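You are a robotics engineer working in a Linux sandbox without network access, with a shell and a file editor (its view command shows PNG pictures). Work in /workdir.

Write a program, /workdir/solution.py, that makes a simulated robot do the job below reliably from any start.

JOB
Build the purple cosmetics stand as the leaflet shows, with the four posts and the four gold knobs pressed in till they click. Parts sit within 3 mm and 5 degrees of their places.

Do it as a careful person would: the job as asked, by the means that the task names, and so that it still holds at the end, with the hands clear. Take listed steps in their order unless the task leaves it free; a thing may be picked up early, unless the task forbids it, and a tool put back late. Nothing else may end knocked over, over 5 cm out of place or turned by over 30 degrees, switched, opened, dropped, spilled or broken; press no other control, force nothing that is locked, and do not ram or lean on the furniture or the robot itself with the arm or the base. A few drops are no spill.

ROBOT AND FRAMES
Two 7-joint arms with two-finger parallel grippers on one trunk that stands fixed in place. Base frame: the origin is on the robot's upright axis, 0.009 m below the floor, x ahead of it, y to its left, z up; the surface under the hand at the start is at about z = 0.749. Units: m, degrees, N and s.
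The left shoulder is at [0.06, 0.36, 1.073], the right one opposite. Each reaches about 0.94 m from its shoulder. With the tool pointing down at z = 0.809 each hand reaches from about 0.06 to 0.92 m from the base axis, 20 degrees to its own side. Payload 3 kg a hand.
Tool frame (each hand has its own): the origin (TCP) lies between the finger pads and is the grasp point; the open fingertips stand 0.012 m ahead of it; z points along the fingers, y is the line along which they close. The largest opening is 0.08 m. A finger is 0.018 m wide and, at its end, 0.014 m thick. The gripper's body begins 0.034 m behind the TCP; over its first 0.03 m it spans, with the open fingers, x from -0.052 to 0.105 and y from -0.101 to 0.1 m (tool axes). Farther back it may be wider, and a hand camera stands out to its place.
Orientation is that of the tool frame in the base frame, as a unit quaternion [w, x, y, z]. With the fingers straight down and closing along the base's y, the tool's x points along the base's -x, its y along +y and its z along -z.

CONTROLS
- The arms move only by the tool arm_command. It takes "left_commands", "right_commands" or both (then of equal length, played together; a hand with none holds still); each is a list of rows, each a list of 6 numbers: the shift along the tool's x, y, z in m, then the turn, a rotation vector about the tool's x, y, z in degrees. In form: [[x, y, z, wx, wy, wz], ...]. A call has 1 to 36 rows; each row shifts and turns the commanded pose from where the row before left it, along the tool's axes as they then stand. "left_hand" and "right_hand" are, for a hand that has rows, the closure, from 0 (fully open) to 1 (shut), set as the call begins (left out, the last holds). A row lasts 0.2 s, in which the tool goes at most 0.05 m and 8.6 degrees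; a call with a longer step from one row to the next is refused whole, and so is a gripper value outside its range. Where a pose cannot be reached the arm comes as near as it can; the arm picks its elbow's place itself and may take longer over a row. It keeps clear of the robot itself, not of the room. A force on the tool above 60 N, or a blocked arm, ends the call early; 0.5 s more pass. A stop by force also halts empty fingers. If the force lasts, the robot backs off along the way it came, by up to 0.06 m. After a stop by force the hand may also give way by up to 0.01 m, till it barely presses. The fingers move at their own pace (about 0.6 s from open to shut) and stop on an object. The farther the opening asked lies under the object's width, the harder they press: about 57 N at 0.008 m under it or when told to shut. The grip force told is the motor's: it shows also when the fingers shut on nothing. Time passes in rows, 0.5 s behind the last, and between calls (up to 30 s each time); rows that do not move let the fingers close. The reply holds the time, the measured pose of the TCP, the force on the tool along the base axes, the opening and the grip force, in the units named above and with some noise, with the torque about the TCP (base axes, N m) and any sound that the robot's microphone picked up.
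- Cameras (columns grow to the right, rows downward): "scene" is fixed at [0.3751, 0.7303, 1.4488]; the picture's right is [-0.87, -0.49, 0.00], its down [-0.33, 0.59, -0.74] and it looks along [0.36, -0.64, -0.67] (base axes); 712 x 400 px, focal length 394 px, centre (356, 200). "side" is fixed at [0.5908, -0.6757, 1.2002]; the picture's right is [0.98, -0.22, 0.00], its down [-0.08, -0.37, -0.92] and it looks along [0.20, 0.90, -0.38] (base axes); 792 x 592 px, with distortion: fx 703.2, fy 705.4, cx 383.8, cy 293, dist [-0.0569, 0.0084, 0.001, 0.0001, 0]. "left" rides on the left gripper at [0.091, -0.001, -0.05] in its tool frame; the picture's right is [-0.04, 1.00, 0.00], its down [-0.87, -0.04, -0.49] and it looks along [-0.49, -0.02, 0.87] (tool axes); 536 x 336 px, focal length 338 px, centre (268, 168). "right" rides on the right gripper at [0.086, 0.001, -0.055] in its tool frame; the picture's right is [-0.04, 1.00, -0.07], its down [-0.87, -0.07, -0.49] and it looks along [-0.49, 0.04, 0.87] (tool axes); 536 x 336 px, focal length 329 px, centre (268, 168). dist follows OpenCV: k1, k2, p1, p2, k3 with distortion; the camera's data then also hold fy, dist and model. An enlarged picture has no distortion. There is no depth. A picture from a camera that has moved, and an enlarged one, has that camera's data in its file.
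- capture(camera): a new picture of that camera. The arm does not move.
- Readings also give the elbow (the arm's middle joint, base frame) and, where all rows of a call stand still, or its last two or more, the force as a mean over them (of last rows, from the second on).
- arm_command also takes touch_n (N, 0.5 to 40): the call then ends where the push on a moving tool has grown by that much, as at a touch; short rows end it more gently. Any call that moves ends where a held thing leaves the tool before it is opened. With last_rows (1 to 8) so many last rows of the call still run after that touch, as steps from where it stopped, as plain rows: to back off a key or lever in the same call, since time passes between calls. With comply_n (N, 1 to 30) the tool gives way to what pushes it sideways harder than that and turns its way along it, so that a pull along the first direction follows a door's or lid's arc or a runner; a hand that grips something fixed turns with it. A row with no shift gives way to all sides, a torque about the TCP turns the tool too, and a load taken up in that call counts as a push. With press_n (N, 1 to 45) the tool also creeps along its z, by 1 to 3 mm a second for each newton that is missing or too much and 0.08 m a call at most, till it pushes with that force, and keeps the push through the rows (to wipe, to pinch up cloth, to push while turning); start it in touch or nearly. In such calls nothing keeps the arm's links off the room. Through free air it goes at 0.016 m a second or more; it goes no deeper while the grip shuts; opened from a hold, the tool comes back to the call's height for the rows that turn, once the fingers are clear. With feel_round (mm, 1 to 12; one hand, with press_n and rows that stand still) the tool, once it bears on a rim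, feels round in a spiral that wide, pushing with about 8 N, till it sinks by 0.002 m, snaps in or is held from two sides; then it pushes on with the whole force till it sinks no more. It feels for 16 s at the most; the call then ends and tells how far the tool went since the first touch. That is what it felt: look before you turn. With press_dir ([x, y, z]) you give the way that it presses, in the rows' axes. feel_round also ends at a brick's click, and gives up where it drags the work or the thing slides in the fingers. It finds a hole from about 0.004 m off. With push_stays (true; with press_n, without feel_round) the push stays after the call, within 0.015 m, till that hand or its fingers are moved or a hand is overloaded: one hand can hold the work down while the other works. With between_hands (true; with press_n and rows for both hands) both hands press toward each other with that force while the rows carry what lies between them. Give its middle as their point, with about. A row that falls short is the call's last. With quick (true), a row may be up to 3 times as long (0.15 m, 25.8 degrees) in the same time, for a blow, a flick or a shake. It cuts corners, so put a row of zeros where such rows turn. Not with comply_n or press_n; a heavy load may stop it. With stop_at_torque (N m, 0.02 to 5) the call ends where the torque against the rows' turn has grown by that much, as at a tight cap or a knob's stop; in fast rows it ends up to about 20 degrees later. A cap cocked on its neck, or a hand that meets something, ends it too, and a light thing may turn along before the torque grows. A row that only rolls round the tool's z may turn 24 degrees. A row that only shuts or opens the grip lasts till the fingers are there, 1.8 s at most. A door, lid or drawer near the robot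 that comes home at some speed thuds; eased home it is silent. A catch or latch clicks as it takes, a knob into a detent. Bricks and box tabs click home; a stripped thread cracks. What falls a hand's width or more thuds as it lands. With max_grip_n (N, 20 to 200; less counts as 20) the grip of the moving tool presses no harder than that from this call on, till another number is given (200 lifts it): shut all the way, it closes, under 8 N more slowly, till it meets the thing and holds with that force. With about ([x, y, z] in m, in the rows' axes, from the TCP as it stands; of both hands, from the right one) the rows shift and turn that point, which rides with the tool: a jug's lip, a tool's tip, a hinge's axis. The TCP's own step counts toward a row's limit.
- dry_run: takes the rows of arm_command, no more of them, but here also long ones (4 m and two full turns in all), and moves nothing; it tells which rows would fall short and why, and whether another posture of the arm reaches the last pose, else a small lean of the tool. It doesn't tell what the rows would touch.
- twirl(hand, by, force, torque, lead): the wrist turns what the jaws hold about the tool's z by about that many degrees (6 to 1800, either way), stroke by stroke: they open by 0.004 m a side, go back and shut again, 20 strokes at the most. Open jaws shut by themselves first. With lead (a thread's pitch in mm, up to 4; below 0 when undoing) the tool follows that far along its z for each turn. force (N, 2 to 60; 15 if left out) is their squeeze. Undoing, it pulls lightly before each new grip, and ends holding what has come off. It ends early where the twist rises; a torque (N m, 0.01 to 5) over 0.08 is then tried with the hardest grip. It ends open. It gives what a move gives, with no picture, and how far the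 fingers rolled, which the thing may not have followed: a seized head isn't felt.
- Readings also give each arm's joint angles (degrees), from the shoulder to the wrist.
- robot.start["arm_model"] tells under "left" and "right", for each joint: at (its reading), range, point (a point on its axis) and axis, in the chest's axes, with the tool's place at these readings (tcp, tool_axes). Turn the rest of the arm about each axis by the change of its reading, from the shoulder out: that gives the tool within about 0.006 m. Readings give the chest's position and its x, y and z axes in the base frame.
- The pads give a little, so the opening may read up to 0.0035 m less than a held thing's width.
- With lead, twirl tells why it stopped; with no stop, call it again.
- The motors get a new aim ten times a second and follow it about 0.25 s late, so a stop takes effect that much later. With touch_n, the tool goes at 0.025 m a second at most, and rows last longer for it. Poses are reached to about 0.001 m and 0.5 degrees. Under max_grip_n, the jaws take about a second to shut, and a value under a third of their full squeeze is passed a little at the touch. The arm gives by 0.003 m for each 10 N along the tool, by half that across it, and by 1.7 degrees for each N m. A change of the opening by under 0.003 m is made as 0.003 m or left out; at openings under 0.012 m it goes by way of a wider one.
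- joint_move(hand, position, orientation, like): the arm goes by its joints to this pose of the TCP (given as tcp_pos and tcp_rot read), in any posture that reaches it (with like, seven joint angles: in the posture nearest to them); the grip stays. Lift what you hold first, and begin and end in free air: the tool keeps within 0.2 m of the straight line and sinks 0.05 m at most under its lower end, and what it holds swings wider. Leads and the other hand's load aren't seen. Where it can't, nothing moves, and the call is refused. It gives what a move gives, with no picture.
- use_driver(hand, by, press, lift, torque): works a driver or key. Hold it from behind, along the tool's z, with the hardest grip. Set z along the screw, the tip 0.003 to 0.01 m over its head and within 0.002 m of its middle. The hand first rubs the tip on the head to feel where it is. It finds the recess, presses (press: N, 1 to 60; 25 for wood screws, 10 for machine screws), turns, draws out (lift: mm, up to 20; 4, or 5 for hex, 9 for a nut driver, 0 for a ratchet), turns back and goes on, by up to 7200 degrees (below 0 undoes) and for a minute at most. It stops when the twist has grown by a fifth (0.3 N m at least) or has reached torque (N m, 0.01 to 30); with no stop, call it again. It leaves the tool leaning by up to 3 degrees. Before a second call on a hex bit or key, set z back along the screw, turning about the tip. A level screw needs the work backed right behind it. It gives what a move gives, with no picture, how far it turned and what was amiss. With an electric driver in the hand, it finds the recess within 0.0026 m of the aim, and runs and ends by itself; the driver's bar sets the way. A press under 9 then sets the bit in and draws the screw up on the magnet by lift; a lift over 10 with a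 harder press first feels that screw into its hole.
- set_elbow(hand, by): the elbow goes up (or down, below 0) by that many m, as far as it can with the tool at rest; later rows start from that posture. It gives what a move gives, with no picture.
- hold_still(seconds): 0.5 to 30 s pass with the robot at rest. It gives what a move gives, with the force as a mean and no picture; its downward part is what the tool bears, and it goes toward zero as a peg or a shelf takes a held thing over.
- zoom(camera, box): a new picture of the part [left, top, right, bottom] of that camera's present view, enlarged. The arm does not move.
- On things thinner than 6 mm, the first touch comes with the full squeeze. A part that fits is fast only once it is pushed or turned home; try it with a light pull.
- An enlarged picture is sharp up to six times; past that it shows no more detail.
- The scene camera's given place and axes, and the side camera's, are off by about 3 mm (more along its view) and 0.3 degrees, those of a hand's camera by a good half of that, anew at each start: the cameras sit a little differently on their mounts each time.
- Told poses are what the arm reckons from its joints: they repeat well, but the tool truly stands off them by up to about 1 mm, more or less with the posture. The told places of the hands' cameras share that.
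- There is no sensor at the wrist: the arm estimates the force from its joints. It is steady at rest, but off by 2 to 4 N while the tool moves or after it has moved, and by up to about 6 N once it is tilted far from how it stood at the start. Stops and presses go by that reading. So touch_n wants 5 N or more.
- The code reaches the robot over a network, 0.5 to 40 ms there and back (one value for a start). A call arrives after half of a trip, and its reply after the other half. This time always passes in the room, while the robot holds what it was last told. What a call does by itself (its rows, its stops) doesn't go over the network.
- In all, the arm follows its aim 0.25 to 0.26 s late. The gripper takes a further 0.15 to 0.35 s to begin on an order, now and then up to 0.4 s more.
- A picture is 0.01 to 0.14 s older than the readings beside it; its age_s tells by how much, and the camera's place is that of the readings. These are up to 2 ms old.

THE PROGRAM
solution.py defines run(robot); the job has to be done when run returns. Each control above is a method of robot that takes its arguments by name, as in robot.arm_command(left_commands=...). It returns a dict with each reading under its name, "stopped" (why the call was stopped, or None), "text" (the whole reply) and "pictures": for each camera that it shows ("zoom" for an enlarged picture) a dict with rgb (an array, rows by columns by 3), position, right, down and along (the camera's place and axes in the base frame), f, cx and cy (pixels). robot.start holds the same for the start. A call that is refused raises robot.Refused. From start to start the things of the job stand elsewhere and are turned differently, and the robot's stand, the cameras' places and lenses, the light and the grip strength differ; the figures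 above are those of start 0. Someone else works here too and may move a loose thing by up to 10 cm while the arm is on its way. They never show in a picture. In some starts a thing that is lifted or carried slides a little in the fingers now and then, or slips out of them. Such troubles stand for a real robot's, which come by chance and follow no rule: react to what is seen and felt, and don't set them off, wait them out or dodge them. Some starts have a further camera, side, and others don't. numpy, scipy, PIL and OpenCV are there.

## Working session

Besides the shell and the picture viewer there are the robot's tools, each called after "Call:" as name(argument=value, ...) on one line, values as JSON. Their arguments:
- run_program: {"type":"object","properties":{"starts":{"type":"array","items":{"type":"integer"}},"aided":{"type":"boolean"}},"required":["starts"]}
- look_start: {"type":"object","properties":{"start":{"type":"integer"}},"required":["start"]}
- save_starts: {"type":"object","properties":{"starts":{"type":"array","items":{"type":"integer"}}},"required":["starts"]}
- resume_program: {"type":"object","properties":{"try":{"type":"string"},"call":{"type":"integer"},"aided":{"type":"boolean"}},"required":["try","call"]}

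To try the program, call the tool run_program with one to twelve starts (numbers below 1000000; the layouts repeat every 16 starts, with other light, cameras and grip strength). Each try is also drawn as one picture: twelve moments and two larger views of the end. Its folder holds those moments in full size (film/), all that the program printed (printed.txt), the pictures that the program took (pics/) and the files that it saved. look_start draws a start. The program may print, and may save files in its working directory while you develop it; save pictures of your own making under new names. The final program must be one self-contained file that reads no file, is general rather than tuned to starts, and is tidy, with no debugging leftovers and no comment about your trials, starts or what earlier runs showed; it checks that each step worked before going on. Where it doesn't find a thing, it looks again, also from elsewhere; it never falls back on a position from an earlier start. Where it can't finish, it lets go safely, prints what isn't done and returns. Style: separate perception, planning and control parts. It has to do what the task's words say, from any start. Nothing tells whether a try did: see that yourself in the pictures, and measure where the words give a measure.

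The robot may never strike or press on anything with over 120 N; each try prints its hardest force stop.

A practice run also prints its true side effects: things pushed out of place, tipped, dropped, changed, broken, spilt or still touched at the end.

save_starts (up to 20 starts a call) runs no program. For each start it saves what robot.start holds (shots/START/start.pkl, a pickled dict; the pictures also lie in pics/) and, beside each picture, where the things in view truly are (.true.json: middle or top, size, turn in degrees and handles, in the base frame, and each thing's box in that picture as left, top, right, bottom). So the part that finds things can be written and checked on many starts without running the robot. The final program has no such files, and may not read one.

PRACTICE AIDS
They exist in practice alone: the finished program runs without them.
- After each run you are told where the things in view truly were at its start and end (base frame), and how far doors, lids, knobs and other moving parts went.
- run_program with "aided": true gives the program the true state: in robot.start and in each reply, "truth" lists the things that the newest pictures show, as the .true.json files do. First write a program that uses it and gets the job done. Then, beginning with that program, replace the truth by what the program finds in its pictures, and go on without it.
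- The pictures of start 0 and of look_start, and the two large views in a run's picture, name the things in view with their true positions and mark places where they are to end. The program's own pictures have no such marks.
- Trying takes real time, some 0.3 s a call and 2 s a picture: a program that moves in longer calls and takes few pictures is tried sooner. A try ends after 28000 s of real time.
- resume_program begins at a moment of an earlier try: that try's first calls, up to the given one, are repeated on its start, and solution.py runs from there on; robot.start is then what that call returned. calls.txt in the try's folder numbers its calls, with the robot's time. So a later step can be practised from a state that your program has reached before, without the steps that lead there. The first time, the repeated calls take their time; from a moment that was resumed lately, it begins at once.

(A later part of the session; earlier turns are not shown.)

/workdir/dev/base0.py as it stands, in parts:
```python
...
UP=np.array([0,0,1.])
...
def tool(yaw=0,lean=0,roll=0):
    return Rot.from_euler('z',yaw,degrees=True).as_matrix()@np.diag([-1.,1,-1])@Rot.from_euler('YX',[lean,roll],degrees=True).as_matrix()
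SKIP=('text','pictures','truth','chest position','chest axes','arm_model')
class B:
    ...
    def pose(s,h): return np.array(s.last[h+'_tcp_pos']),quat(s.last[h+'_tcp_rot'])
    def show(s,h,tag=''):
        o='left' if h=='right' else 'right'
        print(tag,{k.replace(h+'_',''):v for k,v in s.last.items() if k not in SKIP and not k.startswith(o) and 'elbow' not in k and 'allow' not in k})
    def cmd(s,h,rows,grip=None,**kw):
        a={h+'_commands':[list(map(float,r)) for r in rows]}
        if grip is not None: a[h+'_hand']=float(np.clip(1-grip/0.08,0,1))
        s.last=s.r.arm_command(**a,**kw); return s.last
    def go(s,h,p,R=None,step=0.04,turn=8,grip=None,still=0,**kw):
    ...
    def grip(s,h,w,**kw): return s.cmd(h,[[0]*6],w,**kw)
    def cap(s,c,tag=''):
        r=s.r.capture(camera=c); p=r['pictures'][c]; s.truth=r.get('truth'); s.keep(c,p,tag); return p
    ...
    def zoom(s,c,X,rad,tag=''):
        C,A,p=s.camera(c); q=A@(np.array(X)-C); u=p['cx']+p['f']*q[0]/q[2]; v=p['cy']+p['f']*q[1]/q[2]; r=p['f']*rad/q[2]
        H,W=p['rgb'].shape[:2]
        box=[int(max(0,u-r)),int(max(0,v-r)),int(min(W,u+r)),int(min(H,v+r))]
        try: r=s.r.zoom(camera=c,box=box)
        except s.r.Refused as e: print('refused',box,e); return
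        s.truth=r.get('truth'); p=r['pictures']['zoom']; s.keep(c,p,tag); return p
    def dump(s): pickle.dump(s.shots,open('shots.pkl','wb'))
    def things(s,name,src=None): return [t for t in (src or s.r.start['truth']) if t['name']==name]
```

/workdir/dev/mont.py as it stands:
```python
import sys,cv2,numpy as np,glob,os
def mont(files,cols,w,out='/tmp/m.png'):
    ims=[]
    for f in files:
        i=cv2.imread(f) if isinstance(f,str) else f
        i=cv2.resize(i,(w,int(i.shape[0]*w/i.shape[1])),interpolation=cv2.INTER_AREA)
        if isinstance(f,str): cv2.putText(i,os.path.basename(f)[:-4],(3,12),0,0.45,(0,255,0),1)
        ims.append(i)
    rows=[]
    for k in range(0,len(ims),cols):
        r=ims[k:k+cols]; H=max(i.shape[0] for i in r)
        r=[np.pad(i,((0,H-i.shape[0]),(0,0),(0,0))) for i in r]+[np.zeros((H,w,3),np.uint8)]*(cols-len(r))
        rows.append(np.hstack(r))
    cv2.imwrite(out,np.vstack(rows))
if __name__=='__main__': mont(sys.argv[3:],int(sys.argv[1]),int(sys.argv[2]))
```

View /tmp/m1.png

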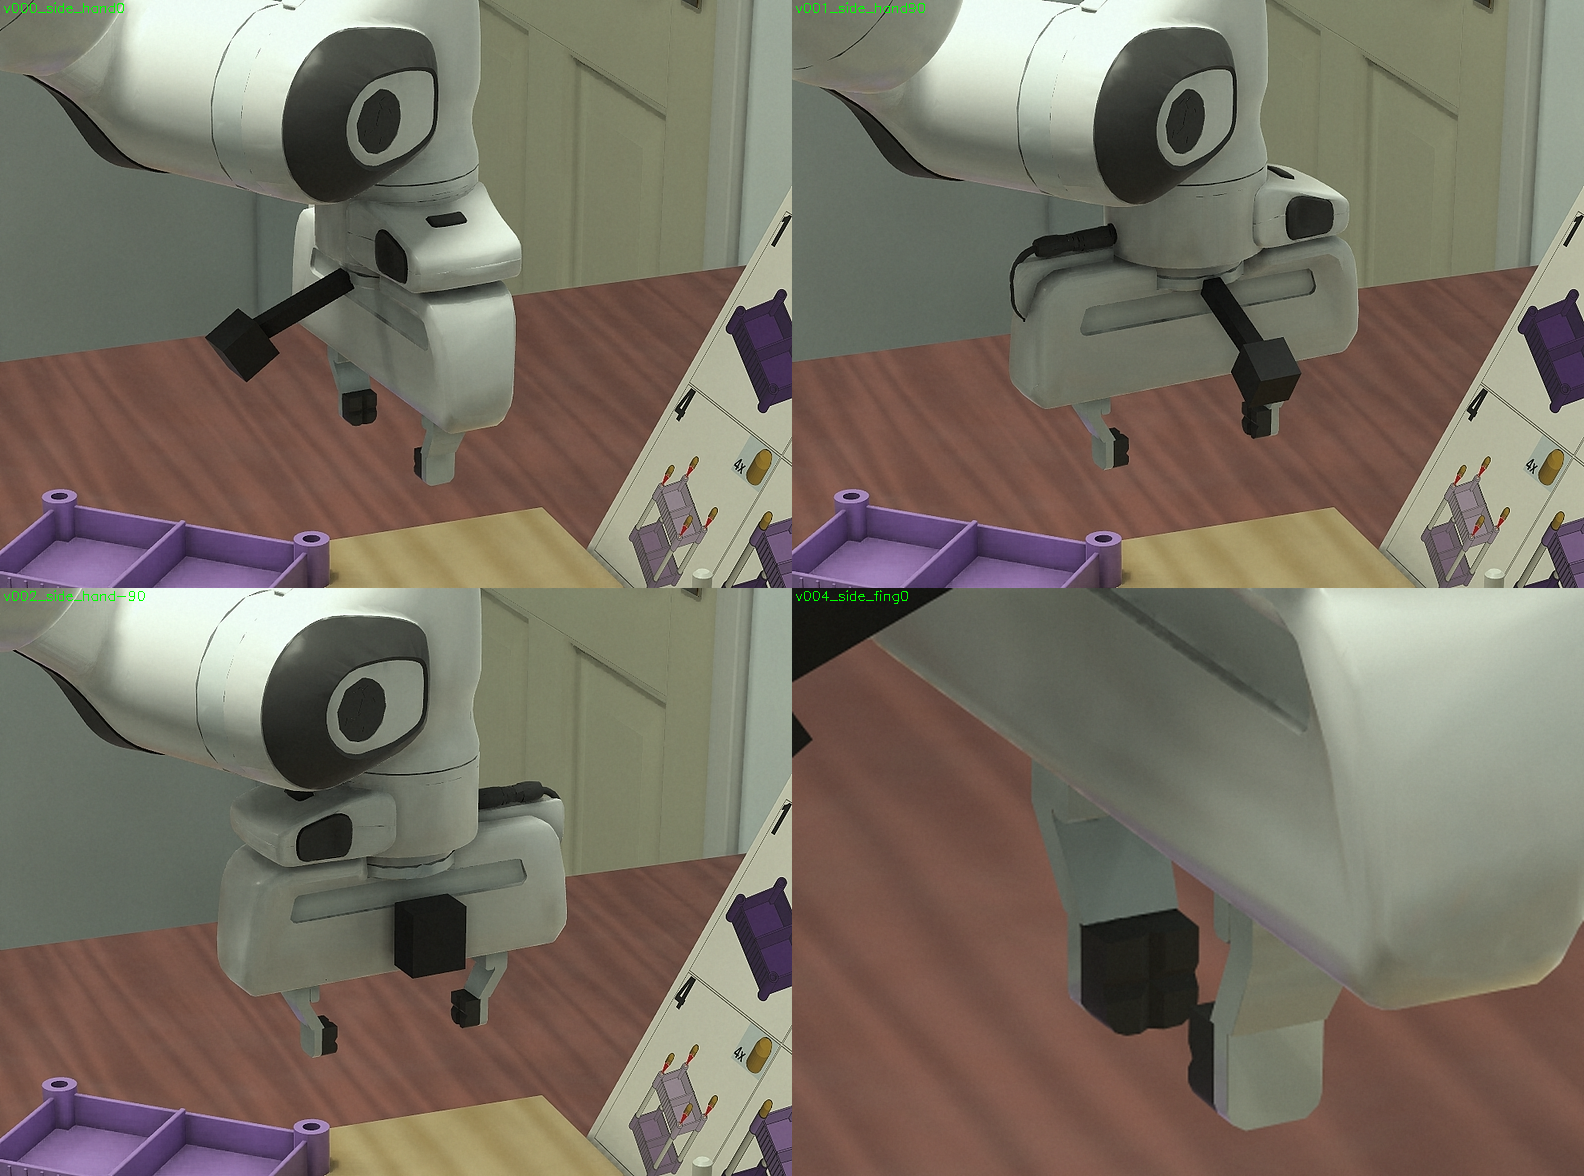

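View /tmp/m2.png

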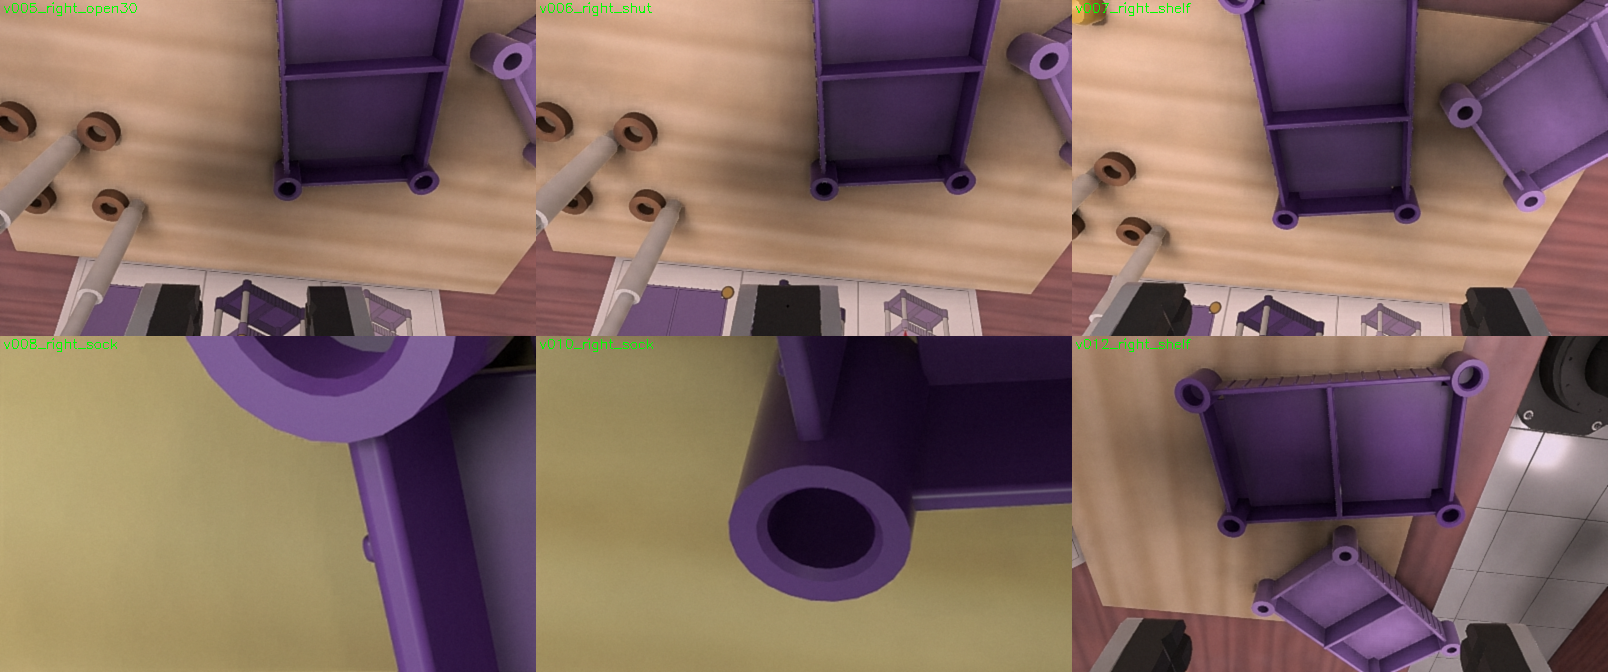

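View /tmp/m.png

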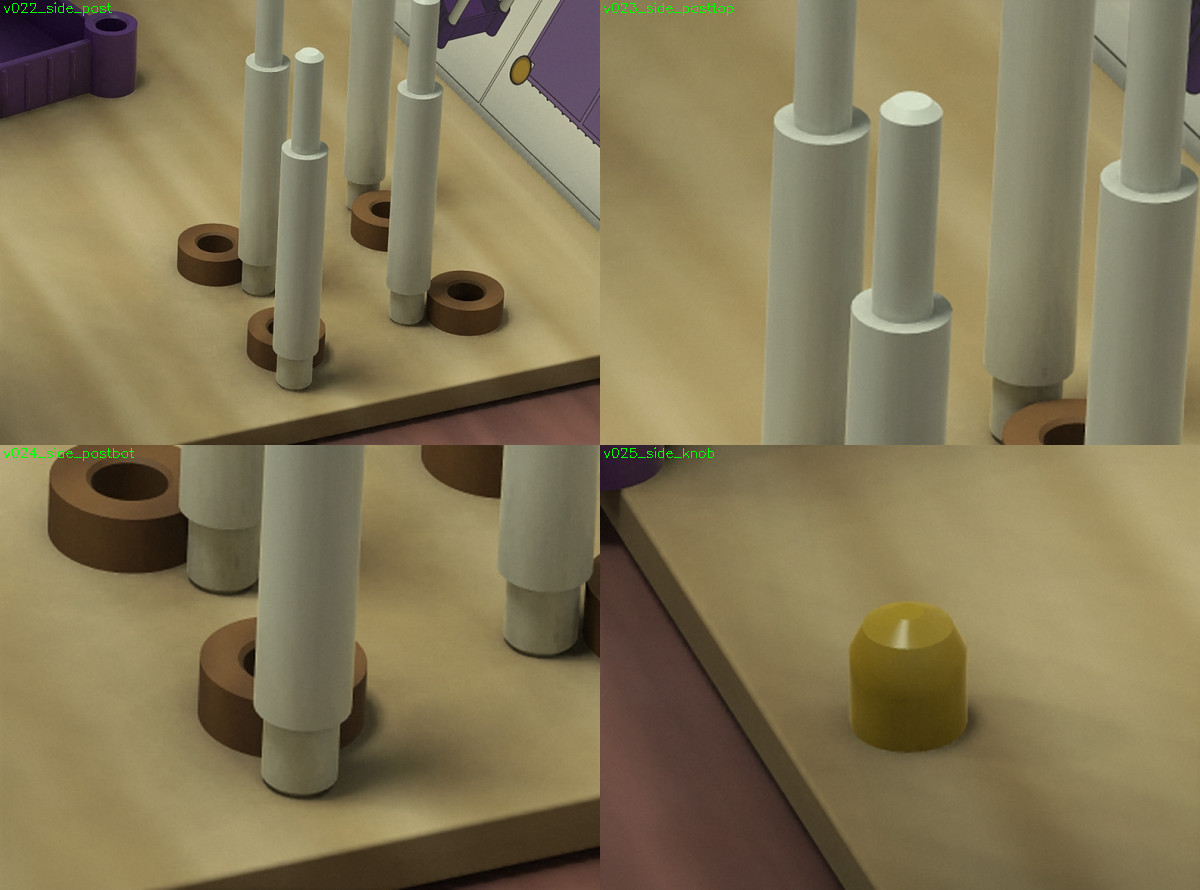

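```bash
cd /workdir/dev; cat > geo.py <<'E'
import pickle,numpy as np,cv2
from scipy.optimize import least_squares
from scipy.ndimage import map_coordinates
def proj(p,X):
    q=(np.asarray(X)-p['position'])@np.array([p['right'],p['down'],p['along']]).T
    return np.stack([p['cx']+p['f']*q[...,0]/q[...,2],p['cy']+p['f']*q[...,1]/q[...,2]],-1)
def circ(c,r,n=72):
    t=np.linspace(0,2*np.pi,n,endpoint=False); return np.asarray(c)+r*np.stack([np.cos(t),np.sin(t),0*t],1)
def draw(im,uv,col=(0,255,0)):
    for u in uv: cv2.circle(im,(int((u[0]-.5)*16),int((u[1]-.5)*16)),10,col,-1,cv2.LINE_AA,4)
def edges(p,uv,R):
    t=np.roll(uv,-1,0)-np.roll(uv,1,0); n=np.stack([t[:,1],-t[:,0]],1); n/=np.linalg.norm(n,axis=1)[:,None]
    s=np.arange(-R,R+.01,.25); P=uv[:,None]+s[None,:,None]*n[:,None]-.5
    im=cv2.GaussianBlur(p['rgb'].astype(np.float32),(0,0),1)
    v=np.stack([map_coordinates(im[...,c],[P[...,1],P[...,0]],order=3,mode='nearest') for c in range(3)],-1)
    g=np.linalg.norm(np.gradient(v,axis=1),axis=2); k=g.argmax(1)
    H,W=im.shape[:2]; ok=(uv>R).all(1)&(uv[:,0]<W-R)&(uv[:,1]<H-R)
    return uv+s[k][:,None]*n,n*ok[:,None]
E
cat > g1.py <<'E'
from geo import *
from mont import mont
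S=pickle.load(open('../runs/004_start14/shots.pkl','rb'))
socks=[[ 0.59623842,-0.09697954, 0.792],[0.58647698,0.01459426,0.792],[ 0.78352302,-0.08059426, 0.792],[0.77376158,0.03097954,0.792]]
ims=[]
for k in range(4):
  for b in (8,13,18):
    p=S[b+k]; x=np.array([*socks[k][:2],0.012,0.0072])
    for R in (25,18,12,8,5,3,2):
        E=[edges(p,proj(p,circ([*x[:2],0.792],r)),R) for r in x[2:]]
        f=lambda x:np.concatenate([((proj(p,circ([*x[:2],0.792],r))-e)*n).sum(1) for r,(e,n) in zip(x[2:],E)]+[(x[2:]-[0.012,0.0072])*(1e5 if R>5 else 0)])
        o=least_squares(f,x,loss='soft_l1',f_scale=R/8); x=o.x
    print(k,b,np.round(x*1e3,2),np.median(abs(o.fun)).round(2))
    im=p['rgb'][...,::-1].copy()
    for r in x[2:]: draw(im,proj(p,circ([*x[:2],0.792],r)))
    draw(im,proj(p,circ([*x[:2],0.792],0.0085)),(0,0,255))
    ims.append(im)
mont(ims,4,400)
E
python3 g1.py
```

```text
0 8 [596.17 -96.23  12.48   7.84] 0.0
0 13 [597.57 -96.25  11.23   7.12] 1.35
0 18 [597.75 -98.35  12.14   7.05] 0.63
1 8 [586.48  14.59  12.     7.2 ] 0.0
1 13 [586.8   15.33  10.72   7.67] 1.53
1 18 [588.5   12.39  11.96   8.3 ] 0.25
2 8 [787.41 -79.21  12.2    7.11] 0.73
2 13 [782.17 -77.5   11.98   7.07] 1.54
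2 18 [784.36 -84.31  12.17   7.08] 0.69
3 8 [774.91  31.44  11.82   7.33] 1.44
3 13 [773.28  33.77  12.09   7.07] 0.61
3 18 [773.28  30.69  11.01   7.45] 1.44
```

View /tmp/m.png

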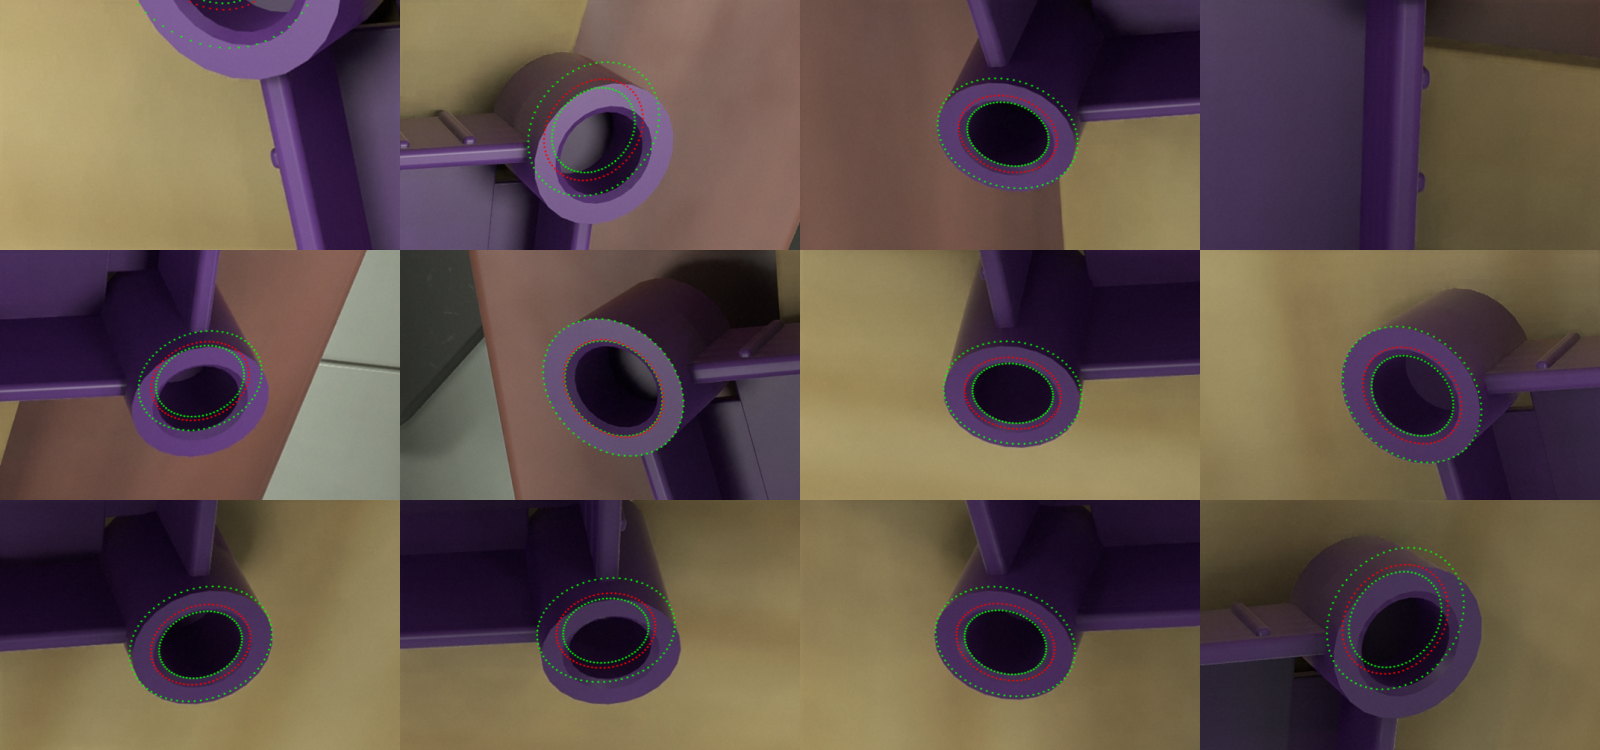

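```bash
cd /workdir/dev; python3 - <<'E'
s=open('base0.py').read()
a=s.index("    def show"); b=s.index("    def cmd")
s=s[:a]+'''    def show(s,h,tag=''):
        L=s.last; known=('tcp_pos','tcp_rot','wrist_force','mean force','ft_torque','gripper_width','grasp_force','joint angles','elbow')
        ex={k:v for k,v in L.items() if k not in SKIP and k!='t' and k.split('_',1)[-1] not in known and 'allow' not in k and v is not None}
        print(tag,L['t'],L[h+'_tcp_pos'],'F',L.get(h+'_mean force',L[h+'_wrist_force']),'T',L[h+'_ft_torque'],'w',L[h+'_gripper_width'],L[h+'_grasp_force'],ex or '')
'''+s[b:]
open('base0.py','w').write(s)
E
cat > e2.py <<'E'
def run(robot):
    b=B(robot)
    sh=b.things('bottom shelf')[0]; c=np.array(sh['centre']); a=np.radians(sh['yaw']); sc=1.025
    ex=np.array([np.cos(a),np.sin(a),0]); ey=np.array([-np.sin(a),np.cos(a),0])
    socks=[c+sc*(i*0.094*ex+j*0.056*ey+0.016*UP) for i in(-1,1) for j in(-1,1)]
    socks.sort(key=lambda p:-np.linalg.norm(p[:2]-[0.06,-0.36])); print(socks)
    posts=sorted([np.array(t['centre']) for t in b.things('stand post')],key=lambda p:p[0])
    h='right'
    b.go('left',[0.5,0.35,1.05])
    for n,(p,k) in enumerate(zip(posts,socks)):
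        print('POST',n)
        b.go(h,[p[0],p[1],1.05],tool(0),grip=0.026); b.go(h,[p[0],p[1],0.95],tool(0),still=2); b.cap(h,'over')
        b.go(h,[p[0],p[1],p[2]+0.076-0.026],tool(0),step=0.015,still=1); b.show(h)
        b.grip(h,0,max_grip_n=20); b.show(h); b.grip(h,0,max_grip_n=200); b.show(h); b.cap(h,'gripped')
        b.go(h,[p[0],p[1],1.09],tool(0)); b.show(h)
        b.go(h,[k[0],k[1],1.09],tool(0))
        k=k+[[0,0,0],[0.0015,0,0],[0,0.003,0],[0,0,0]][n]
        b.go(h,k+[0,0,0.126+0.006],tool(0),still=2); b.go(h,k+[0,0,0.126+0.004],tool(0),still=2); b.show(h); b.zoom(h,k,0.025,'hover'); b.zoom('side',k,0.04,'hover'); print([t for t in b.truth if t['name']=='stand post' and np.linalg.norm(np.array(t['centre'][:2])-k[:2])<0.02])
        if n<2:
          for i in range(30):
            b.cmd(h,[[0,0,0.0015,0,0,0],[0]*6,[0]*6]); b.show(h,i)
            if b.last['right_mean force'][2]>44: break
        elif n==2:
            b.cmd(h,[[0]*6]*3,press_n=45,feel_round=5); b.show(h); print(b.last['text'])
        else:
            b.cmd(h,[[0,0,0.003,0,0,0]]*10,touch_n=10); b.show(h); print(b.last['text'])
            b.cmd(h,[[0]*6]*10,press_n=45); b.show(h); print(b.last['text'])
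        b.zoom('side',k,0.04,'in')
        b.cmd(h,[[0]*6]*5,press_n=2); b.show(h)
        b.grip(h,0.03); b.show(h)
        b.go(h,[k[0],k[1],1.05]); b.cap(h,'done'); print([(t['centre'],t['yaw'],t['tilt'],t['foot_top_z']) for t in b.truth if t['name'] in('bottom shelf','stand post')])
    b.dump()
E
cat base0.py e2.py > ../solution.py
```

```text
(no output)
```

Call:
run_program(starts=[12], aided=true)

```text
start 12: the program ran to its end; ended at 149 s after 126 calls; force stops 0; side effects: none; picture: runs/005_start12/film.png
truly, at the start (base frame, m): bottom shelf middle [0.681, -0.157, 0.779], turned -106.0 degrees; top shelf middle [0.749, 0.047, 0.779], turned -4.0 degrees; stand post middle [0.715, -0.365, 0.839], turned -140.0 degrees; stand post middle [0.796, -0.348, 0.839], turned -83.0 degrees; stand post middle [0.706, -0.409, 0.839], turned 83.0 degrees; stand post middle [0.8, -0.4, 0.839], turned 36.0 degrees; post knob middle [0.563, -0.269, 0.775], turned 41.0 degrees; post knob middle [0.843, -0.446, 0.775], turned -111.0 degrees; post knob middle [0.62, -0.376, 0.775], turned -65.0 degrees; post knob middle [0.528, -0.473, 0.761], turned 133.0 degrees; stand board middle [0.733, -0.175, 0.762], turned -97.0 degrees; perfume box middle [0.671, -0.747, 0.768], turned -144.0 degrees
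truly, at the end (base frame, m): bottom shelf middle [0.681, -0.158, 0.779], turned -106.0 degrees; top shelf middle [0.749, 0.047, 0.779], turned -4.0 degrees; stand post middle [0.653, -0.049, 0.857], turned -146.0 degrees; stand post middle [0.709, -0.267, 0.855], turned -79.0 degrees; stand post middle [0.763, -0.082, 0.855], turned 78.0 degrees; stand post middle [0.599, -0.234, 0.855], turned 34.0 degrees; post knob middle [0.563, -0.269, 0.775], turned 41.0 degrees; post knob middle [0.843, -0.446, 0.775], turned -111.0 degrees; post knob middle [0.62, -0.376, 0.775], turned -65.0 degrees; post knob middle [0.528, -0.473, 0.761], turned 133.0 degrees; stand board middle [0.733, -0.175, 0.762], turned -97.0 degrees; stand leaflet middle [0.998, -0.206, 0.881], turned -97.0 degrees
(right hand)': "the force on the tool changed by as much as was asked; the commanded pose now lies on the row's line, as far along as the tool got"}
t: 142.3
left_tcp_pos: [0.5, 0.3497, 1.0501]
left_tcp_rot: [-0.001, 0.0, 1.0, 0.0]
left_wrist_force: [-1.3, 0.5, -0.8]
left_ft_torque: [-0.07, 0.05, -0.19]
left_gripper_width: 0.08
left_grasp_force: 0.0
left_joint angles: [10.2, -17.2, -8.5, 140.3, -3.0, 56.8, 3.7]
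left_elbow: [0.047, 0.375, 1.399]
right_tcp_pos: [0.5997, -0.2336, 0.9059]
right_tcp_rot: [-0.003, -0.002, 1.0, 0.002]
right_wrist_force: [0.4, -0.9, 0.5]
right_ft_torque: [0.12, 0.02, -0.09]
right_gripper_width: 0.011
right_grasp_force: 56.3
right_joint angles: [-4.5, 15.4, 17.7, 125.9, -6.9, 39.9, 17.7]
right_elbow: [0.2209, -0.3481, 1.357]
right joints allow a turn about the tool's z of: [110.0, -260.0]
chest position: [0.0002, 0.0, 1.073]
chest axes: [[1.0, 0.0, 0.0], [0.0, 1.0, 0.0], [0.0, 0.0, 1.0]]
heard: snap
stopped in row 9 (right hand): the force on the tool changed by as much as was asked; the commanded pose now lies on the row's line, as far along as the tool got
 144.8 [0.6008, -0.2336, 0.9059] F [-10.04, -3.75, 37.42] T [0.0, 0.11, -0.08] w 0.011 56.2 
t: 144.8
left_tcp_pos: [0.4988, 0.35, 1.0507]
left_tcp_rot: [0.0, 0.0, 1.0, 0.0]
left_wrist_force: [-1.3, 0.5, -0.7]
left_mean force: [-1.3, 0.47, -0.8]
left_ft_torque: [-0.06, 0.04, -0.2]
left_gripper_width: 0.08
left_grasp_force: 0.1
left_joint angles: [10.2, -17.2, -8.5, 140.3, -3.0, 56.8, 3.7]
left_elbow: [0.047, 0.375, 1.399]
right_tcp_pos: [0.6008, -0.2336, 0.9059]
right_tcp_rot: [0.004, -0.003, 1.0, 0.001]
right_wrist_force: [-12.2, -4.1, 44.5]
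right_mean force: [-10.04, -3.75, 37.42]
right_ft_torque: [0.0, 0.11, -0.08]
right_gripper_width: 0.011
right_grasp_force: 56.2
right_joint angles: [-4.3, 15.6, 17.5, 126.0, -7.4, 38.9, 18.0]
right_elbow: [0.222, -0.347, 1.3559]
right joints allow a turn about the tool's z of: [110.0, -260.0]
chest position: [-0.0013, 0.0001, 1.0732]
chest axes: [[1.0, 0.0, 0.0012], [0.0, 1.0, -0.0002], [-0.0012, 0.0002, 1.0]]
 146.4 [0.6001, -0.234, 0.9057] F [-0.78, -0.27, 9.73] T [0.05, -0.44, -0.09] w 0.011 55.9 
 147.5 [0.5994, -0.234, 0.9045] F [1.2, -0.48, 2.28] T [0.14, 0.01, -0.14] w 0.03 0.0 
[([0.681, -0.158, 0.779], -106.0, 0, [0.763, 0.796]), ([0.653, -0.049, 0.857], -146.0, 0, [0.781, 0.932]), ([0.709, -0.267, 0.855], -79.0, 0, [0.78, 0.931]), ([0.763, -0.082, 0.855], 78.0, 0, [0.78, 0.931]), ([0.599, -0.234, 0.855], 34.0, 0, [0.78, 0.931])]
```

```bash
cd /workdir/runs/005*; grep -v "^left_\|^right_\|^chest\|^t:" printed.txt | cut -c1-420 | sed "s/'//g; s/, /,/g"
```

```text
[array([ 0.76273408,-0.08020402, 0.7954    ]),array([ 0.65238124,-0.04856085, 0.7954    ]),array([ 0.70961876,-0.26543915, 0.7954    ]),array([ 0.59926592,-0.23379598, 0.7954    ])]
POST 0
 8.1 [0.7055,-0.4094,0.8887] F [0.1,-1.3,1.9] T [0.04,0.02,-0.02] w 0.0262 0.0 
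 10.1 [0.7057,-0.4095,0.8888] F [0.06,-0.54,2.23] T [-0.03,-0.02,-0.07] w 0.0112 26.2 
 11.3 [0.7056,-0.4095,0.8888] F [0.32,0.08,2.69] T [-0.03,0.0,-0.07] w 0.011 56.0 
 13.0 [0.7059,-0.4089,1.0902] F [-0.7,0.0,-0.4] T [0.05,-0.11,-0.18] w 0.011 55.9 
 18.4 [0.7624,-0.0797,0.9261] F [0.12,-1.68,1.24] T [0.14,0.04,-0.06] w 0.011 56.1 
[{name: stand post,centre: [0.763,-0.08,0.876],size: [0.018,0.018,0.152],yaw: 81.0,tilt: 0,foot_top_z: [0.8,0.952]}]
0 19.6 [0.7624,-0.0798,0.9246] F [-0.14,-1.02,0.76] T [0.01,0.0,-0.08] w 0.011 55.7 
1 20.8 [0.7626,-0.0798,0.9233] F [-0.23,-0.08,1.07] T [-0.06,-0.01,-0.1] w 0.011 56.4 
2 21.9 [0.7623,-0.0799,0.9213] F [0.58,-0.4,1.48] T [-0.02,0.11,-0.11] w 0.011 56.1 
3 23.0 [0.7623,-0.0796,0.9202] F [-0.25,-1.25,1.5] T [0.02,-0.01,-0.1] w 0.011 56.9 
4 24.1 [0.7626,-0.0795,0.9176] F [-0.14,-0.22,2.12] T [-0.08,0.0,-0.02] w 0.011 55.6 
5 25.3 [0.7623,-0.0795,0.9168] F [-0.04,-0.37,1.1] T [-0.06,0.06,-0.03] w 0.011 56.2 
6 26.4 [0.7625,-0.0799,0.9156] F [-0.19,-0.98,0.09] T [0.0,0.02,-0.01] w 0.011 55.9 
7 27.5 [0.7625,-0.0798,0.9143] F [-0.47,-0.46,1.07] T [-0.01,0.07,0.01] w 0.011 55.5 
8 28.6 [0.7626,-0.0798,0.9121] F [-0.51,-0.18,1.27] T [-0.07,-0.01,0.0] w 0.011 55.7 
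9 29.8 [0.7624,-0.0795,0.9111] F [-0.11,-0.72,1.4] T [-0.05,0.06,-0.07] w 0.011 55.8 
10 30.9 [0.7626,-0.0799,0.9098] F [0.64,-0.43,0.14] T [-0.06,0.15,-0.08] w 0.011 56.5 
11 32.0 [0.7626,-0.0797,0.9075] F [0.39,-0.09,1.84] T [-0.01,0.15,-0.06] w 0.011 56.3 
12 33.1 [0.7626,-0.0795,0.9066] F [-0.1,-1.47,1.4] T [0.13,0.1,-0.06] w 0.011 55.7 
13 34.3 [0.7628,-0.0798,0.9065] F [-0.77,-0.28,3.4] T [0.07,0.02,-0.12] w 0.011 55.5 
14 35.4 [0.7629,-0.0797,0.9064] F [-1.3,-0.72,6.72] T [0.05,0.07,-0.12] w 0.011 55.9 
15 36.5 [0.7632,-0.0797,0.9062] F [-1.61,-0.83,8.36] T [0.04,0.11,-0.13] w 0.011 56.1 
16 37.6 [0.7636,-0.0794,0.9061] F [-1.16,-1.08,10.95] T [0.04,0.09,-0.13] w 0.011 56.3 
17 38.8 [0.7634,-0.0795,0.9051] F [-1.12,-1.34,10.98] T [0.09,0.08,-0.12] w 0.011 55.7 {heard: snap}
18 39.9 [0.7634,-0.0795,0.9051] F [-1.31,-1.46,13.68] T [0.08,0.12,-0.12] w 0.011 56.0 
19 41.0 [0.7636,-0.0794,0.9051] F [-1.56,-1.66,15.31] T [0.08,0.16,-0.12] w 0.011 56.2 
20 42.2 [0.7639,-0.0795,0.9052] F [-2.17,-2.05,18.37] T [0.07,0.21,-0.12] w 0.011 56.0 
21 43.3 [0.7642,-0.0795,0.9052] F [-2.9,-2.85,19.96] T [0.09,0.08,-0.14] w 0.011 56.1 
22 44.4 [0.764,-0.0795,0.9052] F [-2.35,-2.0,22.83] T [0.01,0.13,-0.12] w 0.011 56.0 
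23 45.5 [0.7643,-0.0795,0.9052] F [-2.5,-2.2,24.43] T [0.08,0.12,-0.12] w 0.011 55.8 
24 46.7 [0.7647,-0.0794,0.905] F [-3.25,-2.6,27.29] T [0.07,0.2,-0.12] w 0.011 55.6 
25 47.8 [0.7652,-0.0794,0.9051] F [-3.59,-2.73,29.32] T [0.04,0.21,-0.13] w 0.011 55.5 
26 48.9 [0.7652,-0.0794,0.9051] F [-2.82,-2.44,31.99] T [0.05,0.16,-0.12] w 0.011 56.4 
27 50.0 [0.7654,-0.0794,0.9051] F [-2.86,-2.51,33.66] T [0.06,0.15,-0.13] w 0.011 55.9 
28 51.2 [0.7659,-0.0794,0.905] F [-3.43,-2.92,35.59] T [0.08,0.16,-0.12] w 0.011 55.4 
29 52.3 [0.7657,-0.0795,0.9049] F [-2.61,-3.09,37.83] T [0.1,0.13,-0.1] w 0.011 56.2 
 53.9 [0.7632,-0.0798,0.9052] F [1.44,-1.0,10.43] T [0.15,-0.3,-0.04] w 0.011 55.8 
 55.0 [0.7628,-0.0801,0.9041] F [0.97,-1.35,2.04] T [0.09,0.02,-0.02] w 0.03 0.1 
[([0.679,-0.157,0.779],-106.0,0,[0.763,0.796]),([0.715,-0.365,0.839],-140.0,0,[0.763,0.915]),([0.796,-0.348,0.839],-83.0,0,[0.763,0.915]),([0.761,-0.08,0.855],79.0,0,[0.78,0.931]),([0.8,-0.4,0.839],36.0,0,[0.763,0.915])]
POST 1
 61.8 [0.7149,-0.365,0.8887] F [-0.3,-0.6,1.7] T [0.08,-0.12,-0.03] w 0.026 0.1 
 63.7 [0.7149,-0.365,0.8888] F [-0.3,-0.58,1.67] T [0.08,-0.13,-0.03] w 0.0112 26.5 
 64.9 [0.7149,-0.365,0.8888] F [-0.3,-0.58,1.68] T [0.09,-0.13,-0.03] w 0.0112 56.1 
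 66.7 [0.7146,-0.3648,1.0903] F [0.5,-0.5,0.0] T [0.05,0.0,-0.06] w 0.0112 55.8 
 72.1 [0.6532,-0.0484,0.9252] F [0.08,-0.72,1.22] T [0.06,-0.09,-0.01] w 0.0112 56.3 
[{name: stand post,centre: [0.653,-0.049,0.875],size: [0.018,0.018,0.152],yaw: -140.0,tilt: 0,foot_top_z: [0.799,0.951]}]
0 73.3 [0.6534,-0.0484,0.9239] F [0.55,-0.81,2.45] T [0.05,-0.01,0.01] w 0.0112 56.1 
1 74.4 [0.6534,-0.0482,0.9226] F [0.77,-1.03,1.56] T [0.06,0.02,-0.06] w 0.0112 55.9 
2 75.5 [0.6533,-0.0482,0.9217] F [-1.02,-1.82,3.94] T [0.09,-0.13,-0.09] w 0.0112 56.3 
3 76.7 [0.6534,-0.0481,0.9217] F [-1.28,-2.02,6.26] T [0.08,-0.1,-0.09] w 0.0112 56.0 
4 77.8 [0.6537,-0.048,0.9217] F [-1.83,-0.77,10.02] T [-0.09,0.01,-0.07] w 0.0112 56.0 
5 78.9 [0.6542,-0.0482,0.9217] F [-1.63,0.01,11.46] T [-0.1,0.09,-0.08] w 0.0112 55.9 
6 80.0 [0.6539,-0.0478,0.9217] F [-0.31,-1.44,14.11] T [-0.1,0.13,-0.12] w 0.0112 55.7 
7 81.2 [0.6547,-0.0478,0.9217] F [-3.09,-1.94,15.85] T [0.02,0.07,-0.1] w 0.0112 55.7 
8 82.3 [0.6548,-0.0473,0.9216] F [-2.45,-2.83,18.89] T [-0.04,0.09,-0.12] w 0.0112 56.0 
9 83.4 [0.655,-0.0474,0.9216] F [-1.83,-2.29,19.9] T [-0.04,0.12,-0.12] w 0.0112 55.9 
10 84.5 [0.6551,-0.0473,0.9215] F [-2.22,-2.52,23.14] T [-0.03,0.09,-0.12] w 0.0112 55.7 
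11 85.7 [0.6553,-0.0471,0.9215] F [-2.2,-2.63,24.84] T [-0.03,0.1,-0.12] w 0.0112 55.8 
12 86.8 [0.6556,-0.0467,0.9217] F [-2.7,-2.73,27.87] T [-0.12,0.15,-0.13] w 0.0112 55.9 
13 87.9 [0.6555,-0.0465,0.9217] F [-2.01,-2.88,30.06] T [-0.1,0.08,-0.13] w 0.0112 56.5 
14 89.0 [0.6559,-0.046,0.9216] F [-2.23,-3.15,33.35] T [-0.14,0.1,-0.13] w 0.0112 55.7 
15 90.2 [0.6566,-0.0464,0.9213] F [-2.63,-2.94,35.55] T [-0.01,0.12,-0.11] w 0.0112 56.1 
16 91.3 [0.6564,-0.046,0.9213] F [-2.82,-3.24,38.58] T [-0.13,-0.02,-0.12] w 0.0112 55.8 
17 92.4 [0.6567,-0.0462,0.9213] F [-2.96,-2.69,40.31] T [-0.08,-0.02,-0.11] w 0.0112 55.7 
18 93.5 [0.6571,-0.0456,0.9214] F [-3.01,-3.32,43.14] T [-0.22,0.1,-0.11] w 0.0112 56.2 
19 94.7 [0.6576,-0.0456,0.9214] F [-3.12,-2.57,44.74] T [-0.29,0.12,-0.14] w 0.0112 56.2 
 96.2 [0.6534,-0.0487,0.919] F [1.1,-0.79,10.73] T [0.15,-0.1,-0.08] w 0.011 56.4 
 97.2 [0.6534,-0.0487,0.919] F [0.16,-1.64,1.35] T [0.15,-0.1,-0.08] w 0.03 0.1 
[([0.679,-0.157,0.779],-106.0,0,[0.763,0.796]),([0.65,-0.049,0.857],-144.0,0,[0.781,0.932]),([0.796,-0.348,0.839],-83.0,0,[0.763,0.915]),([0.76,-0.08,0.855],79.0,0,[0.78,0.931]),([0.8,-0.4,0.839],36.0,0,[0.763,0.915])]
POST 2
 104.2 [0.7959,-0.349,0.8897] F [1.1,-1.7,1.3] T [0.2,0.07,-0.11] w 0.026 0.0 
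 106.3 [0.7959,-0.3488,0.8893] F [1.02,-1.68,1.22] T [0.26,0.04,-0.09] w 0.011 25.6 
 107.5 [0.7959,-0.3487,0.8893] F [0.91,-1.74,0.95] T [0.24,0.04,-0.09] w 0.011 56.0 
 109.5 [0.7957,-0.3471,1.0902] F [0.4,0.1,0.8] T [-0.05,-0.02,-0.15] w 0.011 56.0 
 113.8 [0.7094,-0.2622,0.9255] F [0.72,-1.14,1.74] T [0.14,-0.02,-0.03] w 0.011 56.3 
[{name: stand post,centre: [0.709,-0.263,0.875],size: [0.018,0.018,0.152],yaw: -81.0,tilt: 0,foot_top_z: [0.799,0.951]}]
 121.4 [0.7129,-0.267,0.9055] F [-0.79,-1.37,10.06] T [0.03,-0.16,-0.11] w 0.011 55.9 {stopped: stopped in row 3 (right hand): it sank and bears again,or is held from two sides; the commanded pose is now the measured one,the right tool went since the first touch: [0.0033,-0.0048,-0.0164],heard: snap,stopped in row 3 (right hand): it sank and bears again,or is held from two sides; the command
right joints allow a turn about the tools z of: [140.0,-250.0]
the right tool went since the first touch: [0.0033,-0.0048,-0.0164]
heard: snap
stopped in row 3 (right hand): it sank and bears again,or is held from two sides; the commanded pose is now the measured one
 123.0 [0.7121,-0.2673,0.9057] F [0.42,-0.35,1.3] T [0.09,-0.18,-0.09] w 0.011 56.1 
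 124.1 [0.7129,-0.2671,0.9046] F [-0.14,-0.96,1.6] T [0.2,-0.11,0.0] w 0.03 0.0 
[([0.682,-0.159,0.779],-106.0,0,[0.763,0.796]),([0.654,-0.051,0.857],-145.0,1,[0.781,0.933]),([0.711,-0.267,0.855],-79.0,0,[0.78,0.931]),([0.763,-0.082,0.855],79.0,0,[0.78,0.931]),([0.8,-0.4,0.839],36.0,0,[0.763,0.915])]
POST 3
 130.2 [0.8,-0.3996,0.8892] F [1.3,-0.8,0.7] T [0.1,0.01,-0.06] w 0.026 0.0 
 132.2 [0.8001,-0.3999,0.8897] F [0.41,-0.86,1.57] T [-0.07,-0.05,-0.12] w 0.011 27.3 
 132.9 [0.8001,-0.3999,0.8897] F [0.63,-0.66,1.67] T [-0.06,-0.06,-0.12] w 0.011 55.8 
 134.6 [0.798,-0.4001,1.0899] F [-0.1,-0.4,1.4] T [-0.01,-0.08,-0.07] w 0.011 56.4 
 139.8 [0.5991,-0.234,0.9255] F [0.16,-1.21,1.04] T [0.13,-0.09,-0.07] w 0.011 56.5 
[{name: stand post,centre: [0.599,-0.234,0.875],size: [0.018,0.018,0.152],yaw: 35.0,tilt: 0,foot_top_z: [0.799,0.951]}]
 142.3 [0.5997,-0.2336,0.9059] F [0.4,-0.9,0.5] T [0.12,0.02,-0.09] w 0.011 56.3 {stopped: "stopped in row 9 (right hand): the force on the tool changed by as much as was asked; the commanded pose now lies on the rows line,as far along as the tool got",heard: snap,stopped in row 9 (right hand): "the force on the tool changed by as much as was asked; the commanded pose now lies on the rows line,as 
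right joints allow a turn about the tools z of: [110.0,-260.0]
heard: snap
stopped in row 9 (right hand): the force on the tool changed by as much as was asked; the commanded pose now lies on the rows line,as far along as the tool got
 144.8 [0.6008,-0.2336,0.9059] F [-10.04,-3.75,37.42] T [0.0,0.11,-0.08] w 0.011 56.2 
right joints allow a turn about the tools z of: [110.0,-260.0]
 146.4 [0.6001,-0.234,0.9057] F [-0.78,-0.27,9.73] T [0.05,-0.44,-0.09] w 0.011 55.9 
 147.5 [0.5994,-0.234,0.9045] F [1.2,-0.48,2.28] T [0.14,0.01,-0.14] w 0.03 0.0 
[([0.681,-0.158,0.779],-106.0,0,[0.763,0.796]),([0.653,-0.049,0.857],-146.0,0,[0.781,0.932]),([0.709,-0.267,0.855],-79.0,0,[0.78,0.931]),([0.763,-0.082,0.855],78.0,0,[0.78,0.931]),([0.599,-0.234,0.855],34.0,0,[0.78,0.931])]
```

```bash
cd /workdir/dev; cat > e3.py <<'E'
def run(robot):
    b=B(robot); sc=1.025
    print([k for k in robot.start], list(robot.start['pictures']))
    pics={}
    for c in ('left','right','scene','side'): pics[c]=b.cap(c)
    T=b.truth
    b.last=robot.hold_still(seconds=0.5); robot.start=dict(b.last,pictures=pics)
    def tr(*names):
        print([(t['centre'],t['yaw'],t['tilt'],t['foot_top_z']) for t in b.truth if t['name'] in names])
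    h='right'
    p=np.array([0.653,-0.049,0.932])
    b.go(h,p+[0,0,0.1],tool(0),grip=0); b.go(h,p+[0,0,0.02],tool(0),still=2); b.show(h)
    b.cmd(h,[[0,0,0.003,0,0,0]]*10,touch_n=25); b.show(h)
    b.go(h,p+[0,0,0.1],tool(0)); b.go(h,[0.5,-0.4,1.05],tool(0))
    h='left'
    c=np.array([0.749,0.047,0.779])
    R=tool(-94)
    b.go(h,[0.7,0.12,1.05],R,grip=0.025); b.go(h,[*c[:2],1.0],R); b.show(h); b.cap(h,'over')
    b.zoom('side',c,0.15,'gap')
    # post at (0.653,-0.049): clear?
    b.go(h,[0.7,0.2,1.05],R); b.dump()
E
cat base0.py e3.py > ../solution.py
```

```text
(no output)
```

Call:
resume_program(try="005_start12", call=126, aided=true)

```text
start 12: the program ran to its end; ended at 165 s after 15 calls; force stops 0; side effects: none; picture: runs/006_start12/film.png
truly, at the start (base frame, m): bottom shelf middle [0.681, -0.157, 0.779], turned -106.0 degrees; top shelf middle [0.749, 0.047, 0.779], turned -4.0 degrees; stand post middle [0.715, -0.365, 0.839], turned -140.0 degrees; stand post middle [0.796, -0.348, 0.839], turned -83.0 degrees; stand post middle [0.706, -0.409, 0.839], turned 83.0 degrees; stand post middle [0.8, -0.4, 0.839], turned 36.0 degrees; post knob middle [0.563, -0.269, 0.775], turned 41.0 degrees; post knob middle [0.843, -0.446, 0.775], turned -111.0 degrees; post knob middle [0.62, -0.376, 0.775], turned -65.0 degrees; post knob middle [0.528, -0.473, 0.761], turned 133.0 degrees; stand board middle [0.733, -0.175, 0.762], turned -97.0 degrees; perfume box middle [0.671, -0.747, 0.768], turned -144.0 degrees
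truly, at the end (base frame, m): bottom shelf middle [0.681, -0.158, 0.779], turned -106.0 degrees; top shelf middle [0.749, 0.047, 0.779], turned -4.0 degrees; stand post middle [0.654, -0.049, 0.855], turned -146.0 degrees; stand post middle [0.709, -0.266, 0.855], turned -80.0 degrees; stand post middle [0.764, -0.082, 0.855], turned 78.0 degrees; stand post middle [0.599, -0.234, 0.855], turned 34.0 degrees; post knob middle [0.563, -0.269, 0.775], turned 41.0 degrees; post knob middle [0.843, -0.446, 0.775], turned -111.0 degrees; post knob middle [0.62, -0.376, 0.775], turned -65.0 degrees; post knob middle [0.528, -0.473, 0.761], turned 133.0 degrees; stand board middle [0.733, -0.175, 0.762], turned -97.0 degrees
['stopped', 'text', 't', 'left_tcp_pos', 'left_tcp_rot', 'left_wrist_force', 'left_ft_torque', 'left_gripper_width', 'left_grasp_force', 'left_joint angles', 'left_elbow', 'right_tcp_pos', 'right_tcp_rot', 'right_wrist_force', 'right_ft_torque', 'right_gripper_width', 'right_grasp_force', 'right_joint angles', 'right_elbow', 'chest position', 'chest axes', 'taken', 'truth', 'pictures', 'arm_model'] ['right']
 152.8 [0.6532, -0.0488, 0.9526] F [0.79, -0.35, 0.65] T [0.07, 0.06, 0.06] w 0.0 42.5 
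 155.2 [0.6545, -0.0487, 0.9439] F [0.3, -0.4, 3.3] T [0.13, 0.02, -0.02] w 0.0 42.9 {'stopped': "stopped in row 9 (right hand): the force on the tool changed by as much as was asked; the commanded pose now lies on the row's line, as far along as the tool got", 'heard': 'snap', 'stopped in row 9 (right hand)': "the force on the tool changed by as much as was asked; the commanded pose now lies on the row's line, as far along as the tool got"}
 163.1 [0.7488, 0.0479, 1.0014] F [-4.0, 0.2, -0.8] T [-0.14, -0.29, 0.01] w 0.0248 0.2
```

```bash
cd /workdir/runs/006_start12; tail -3 calls.txt; python3 ../../dev/mont.py 2 700 v004* v005*
```

```text
139 163.1 s capture
140 163.1 s zoom
141 164.7 s arm_command
```

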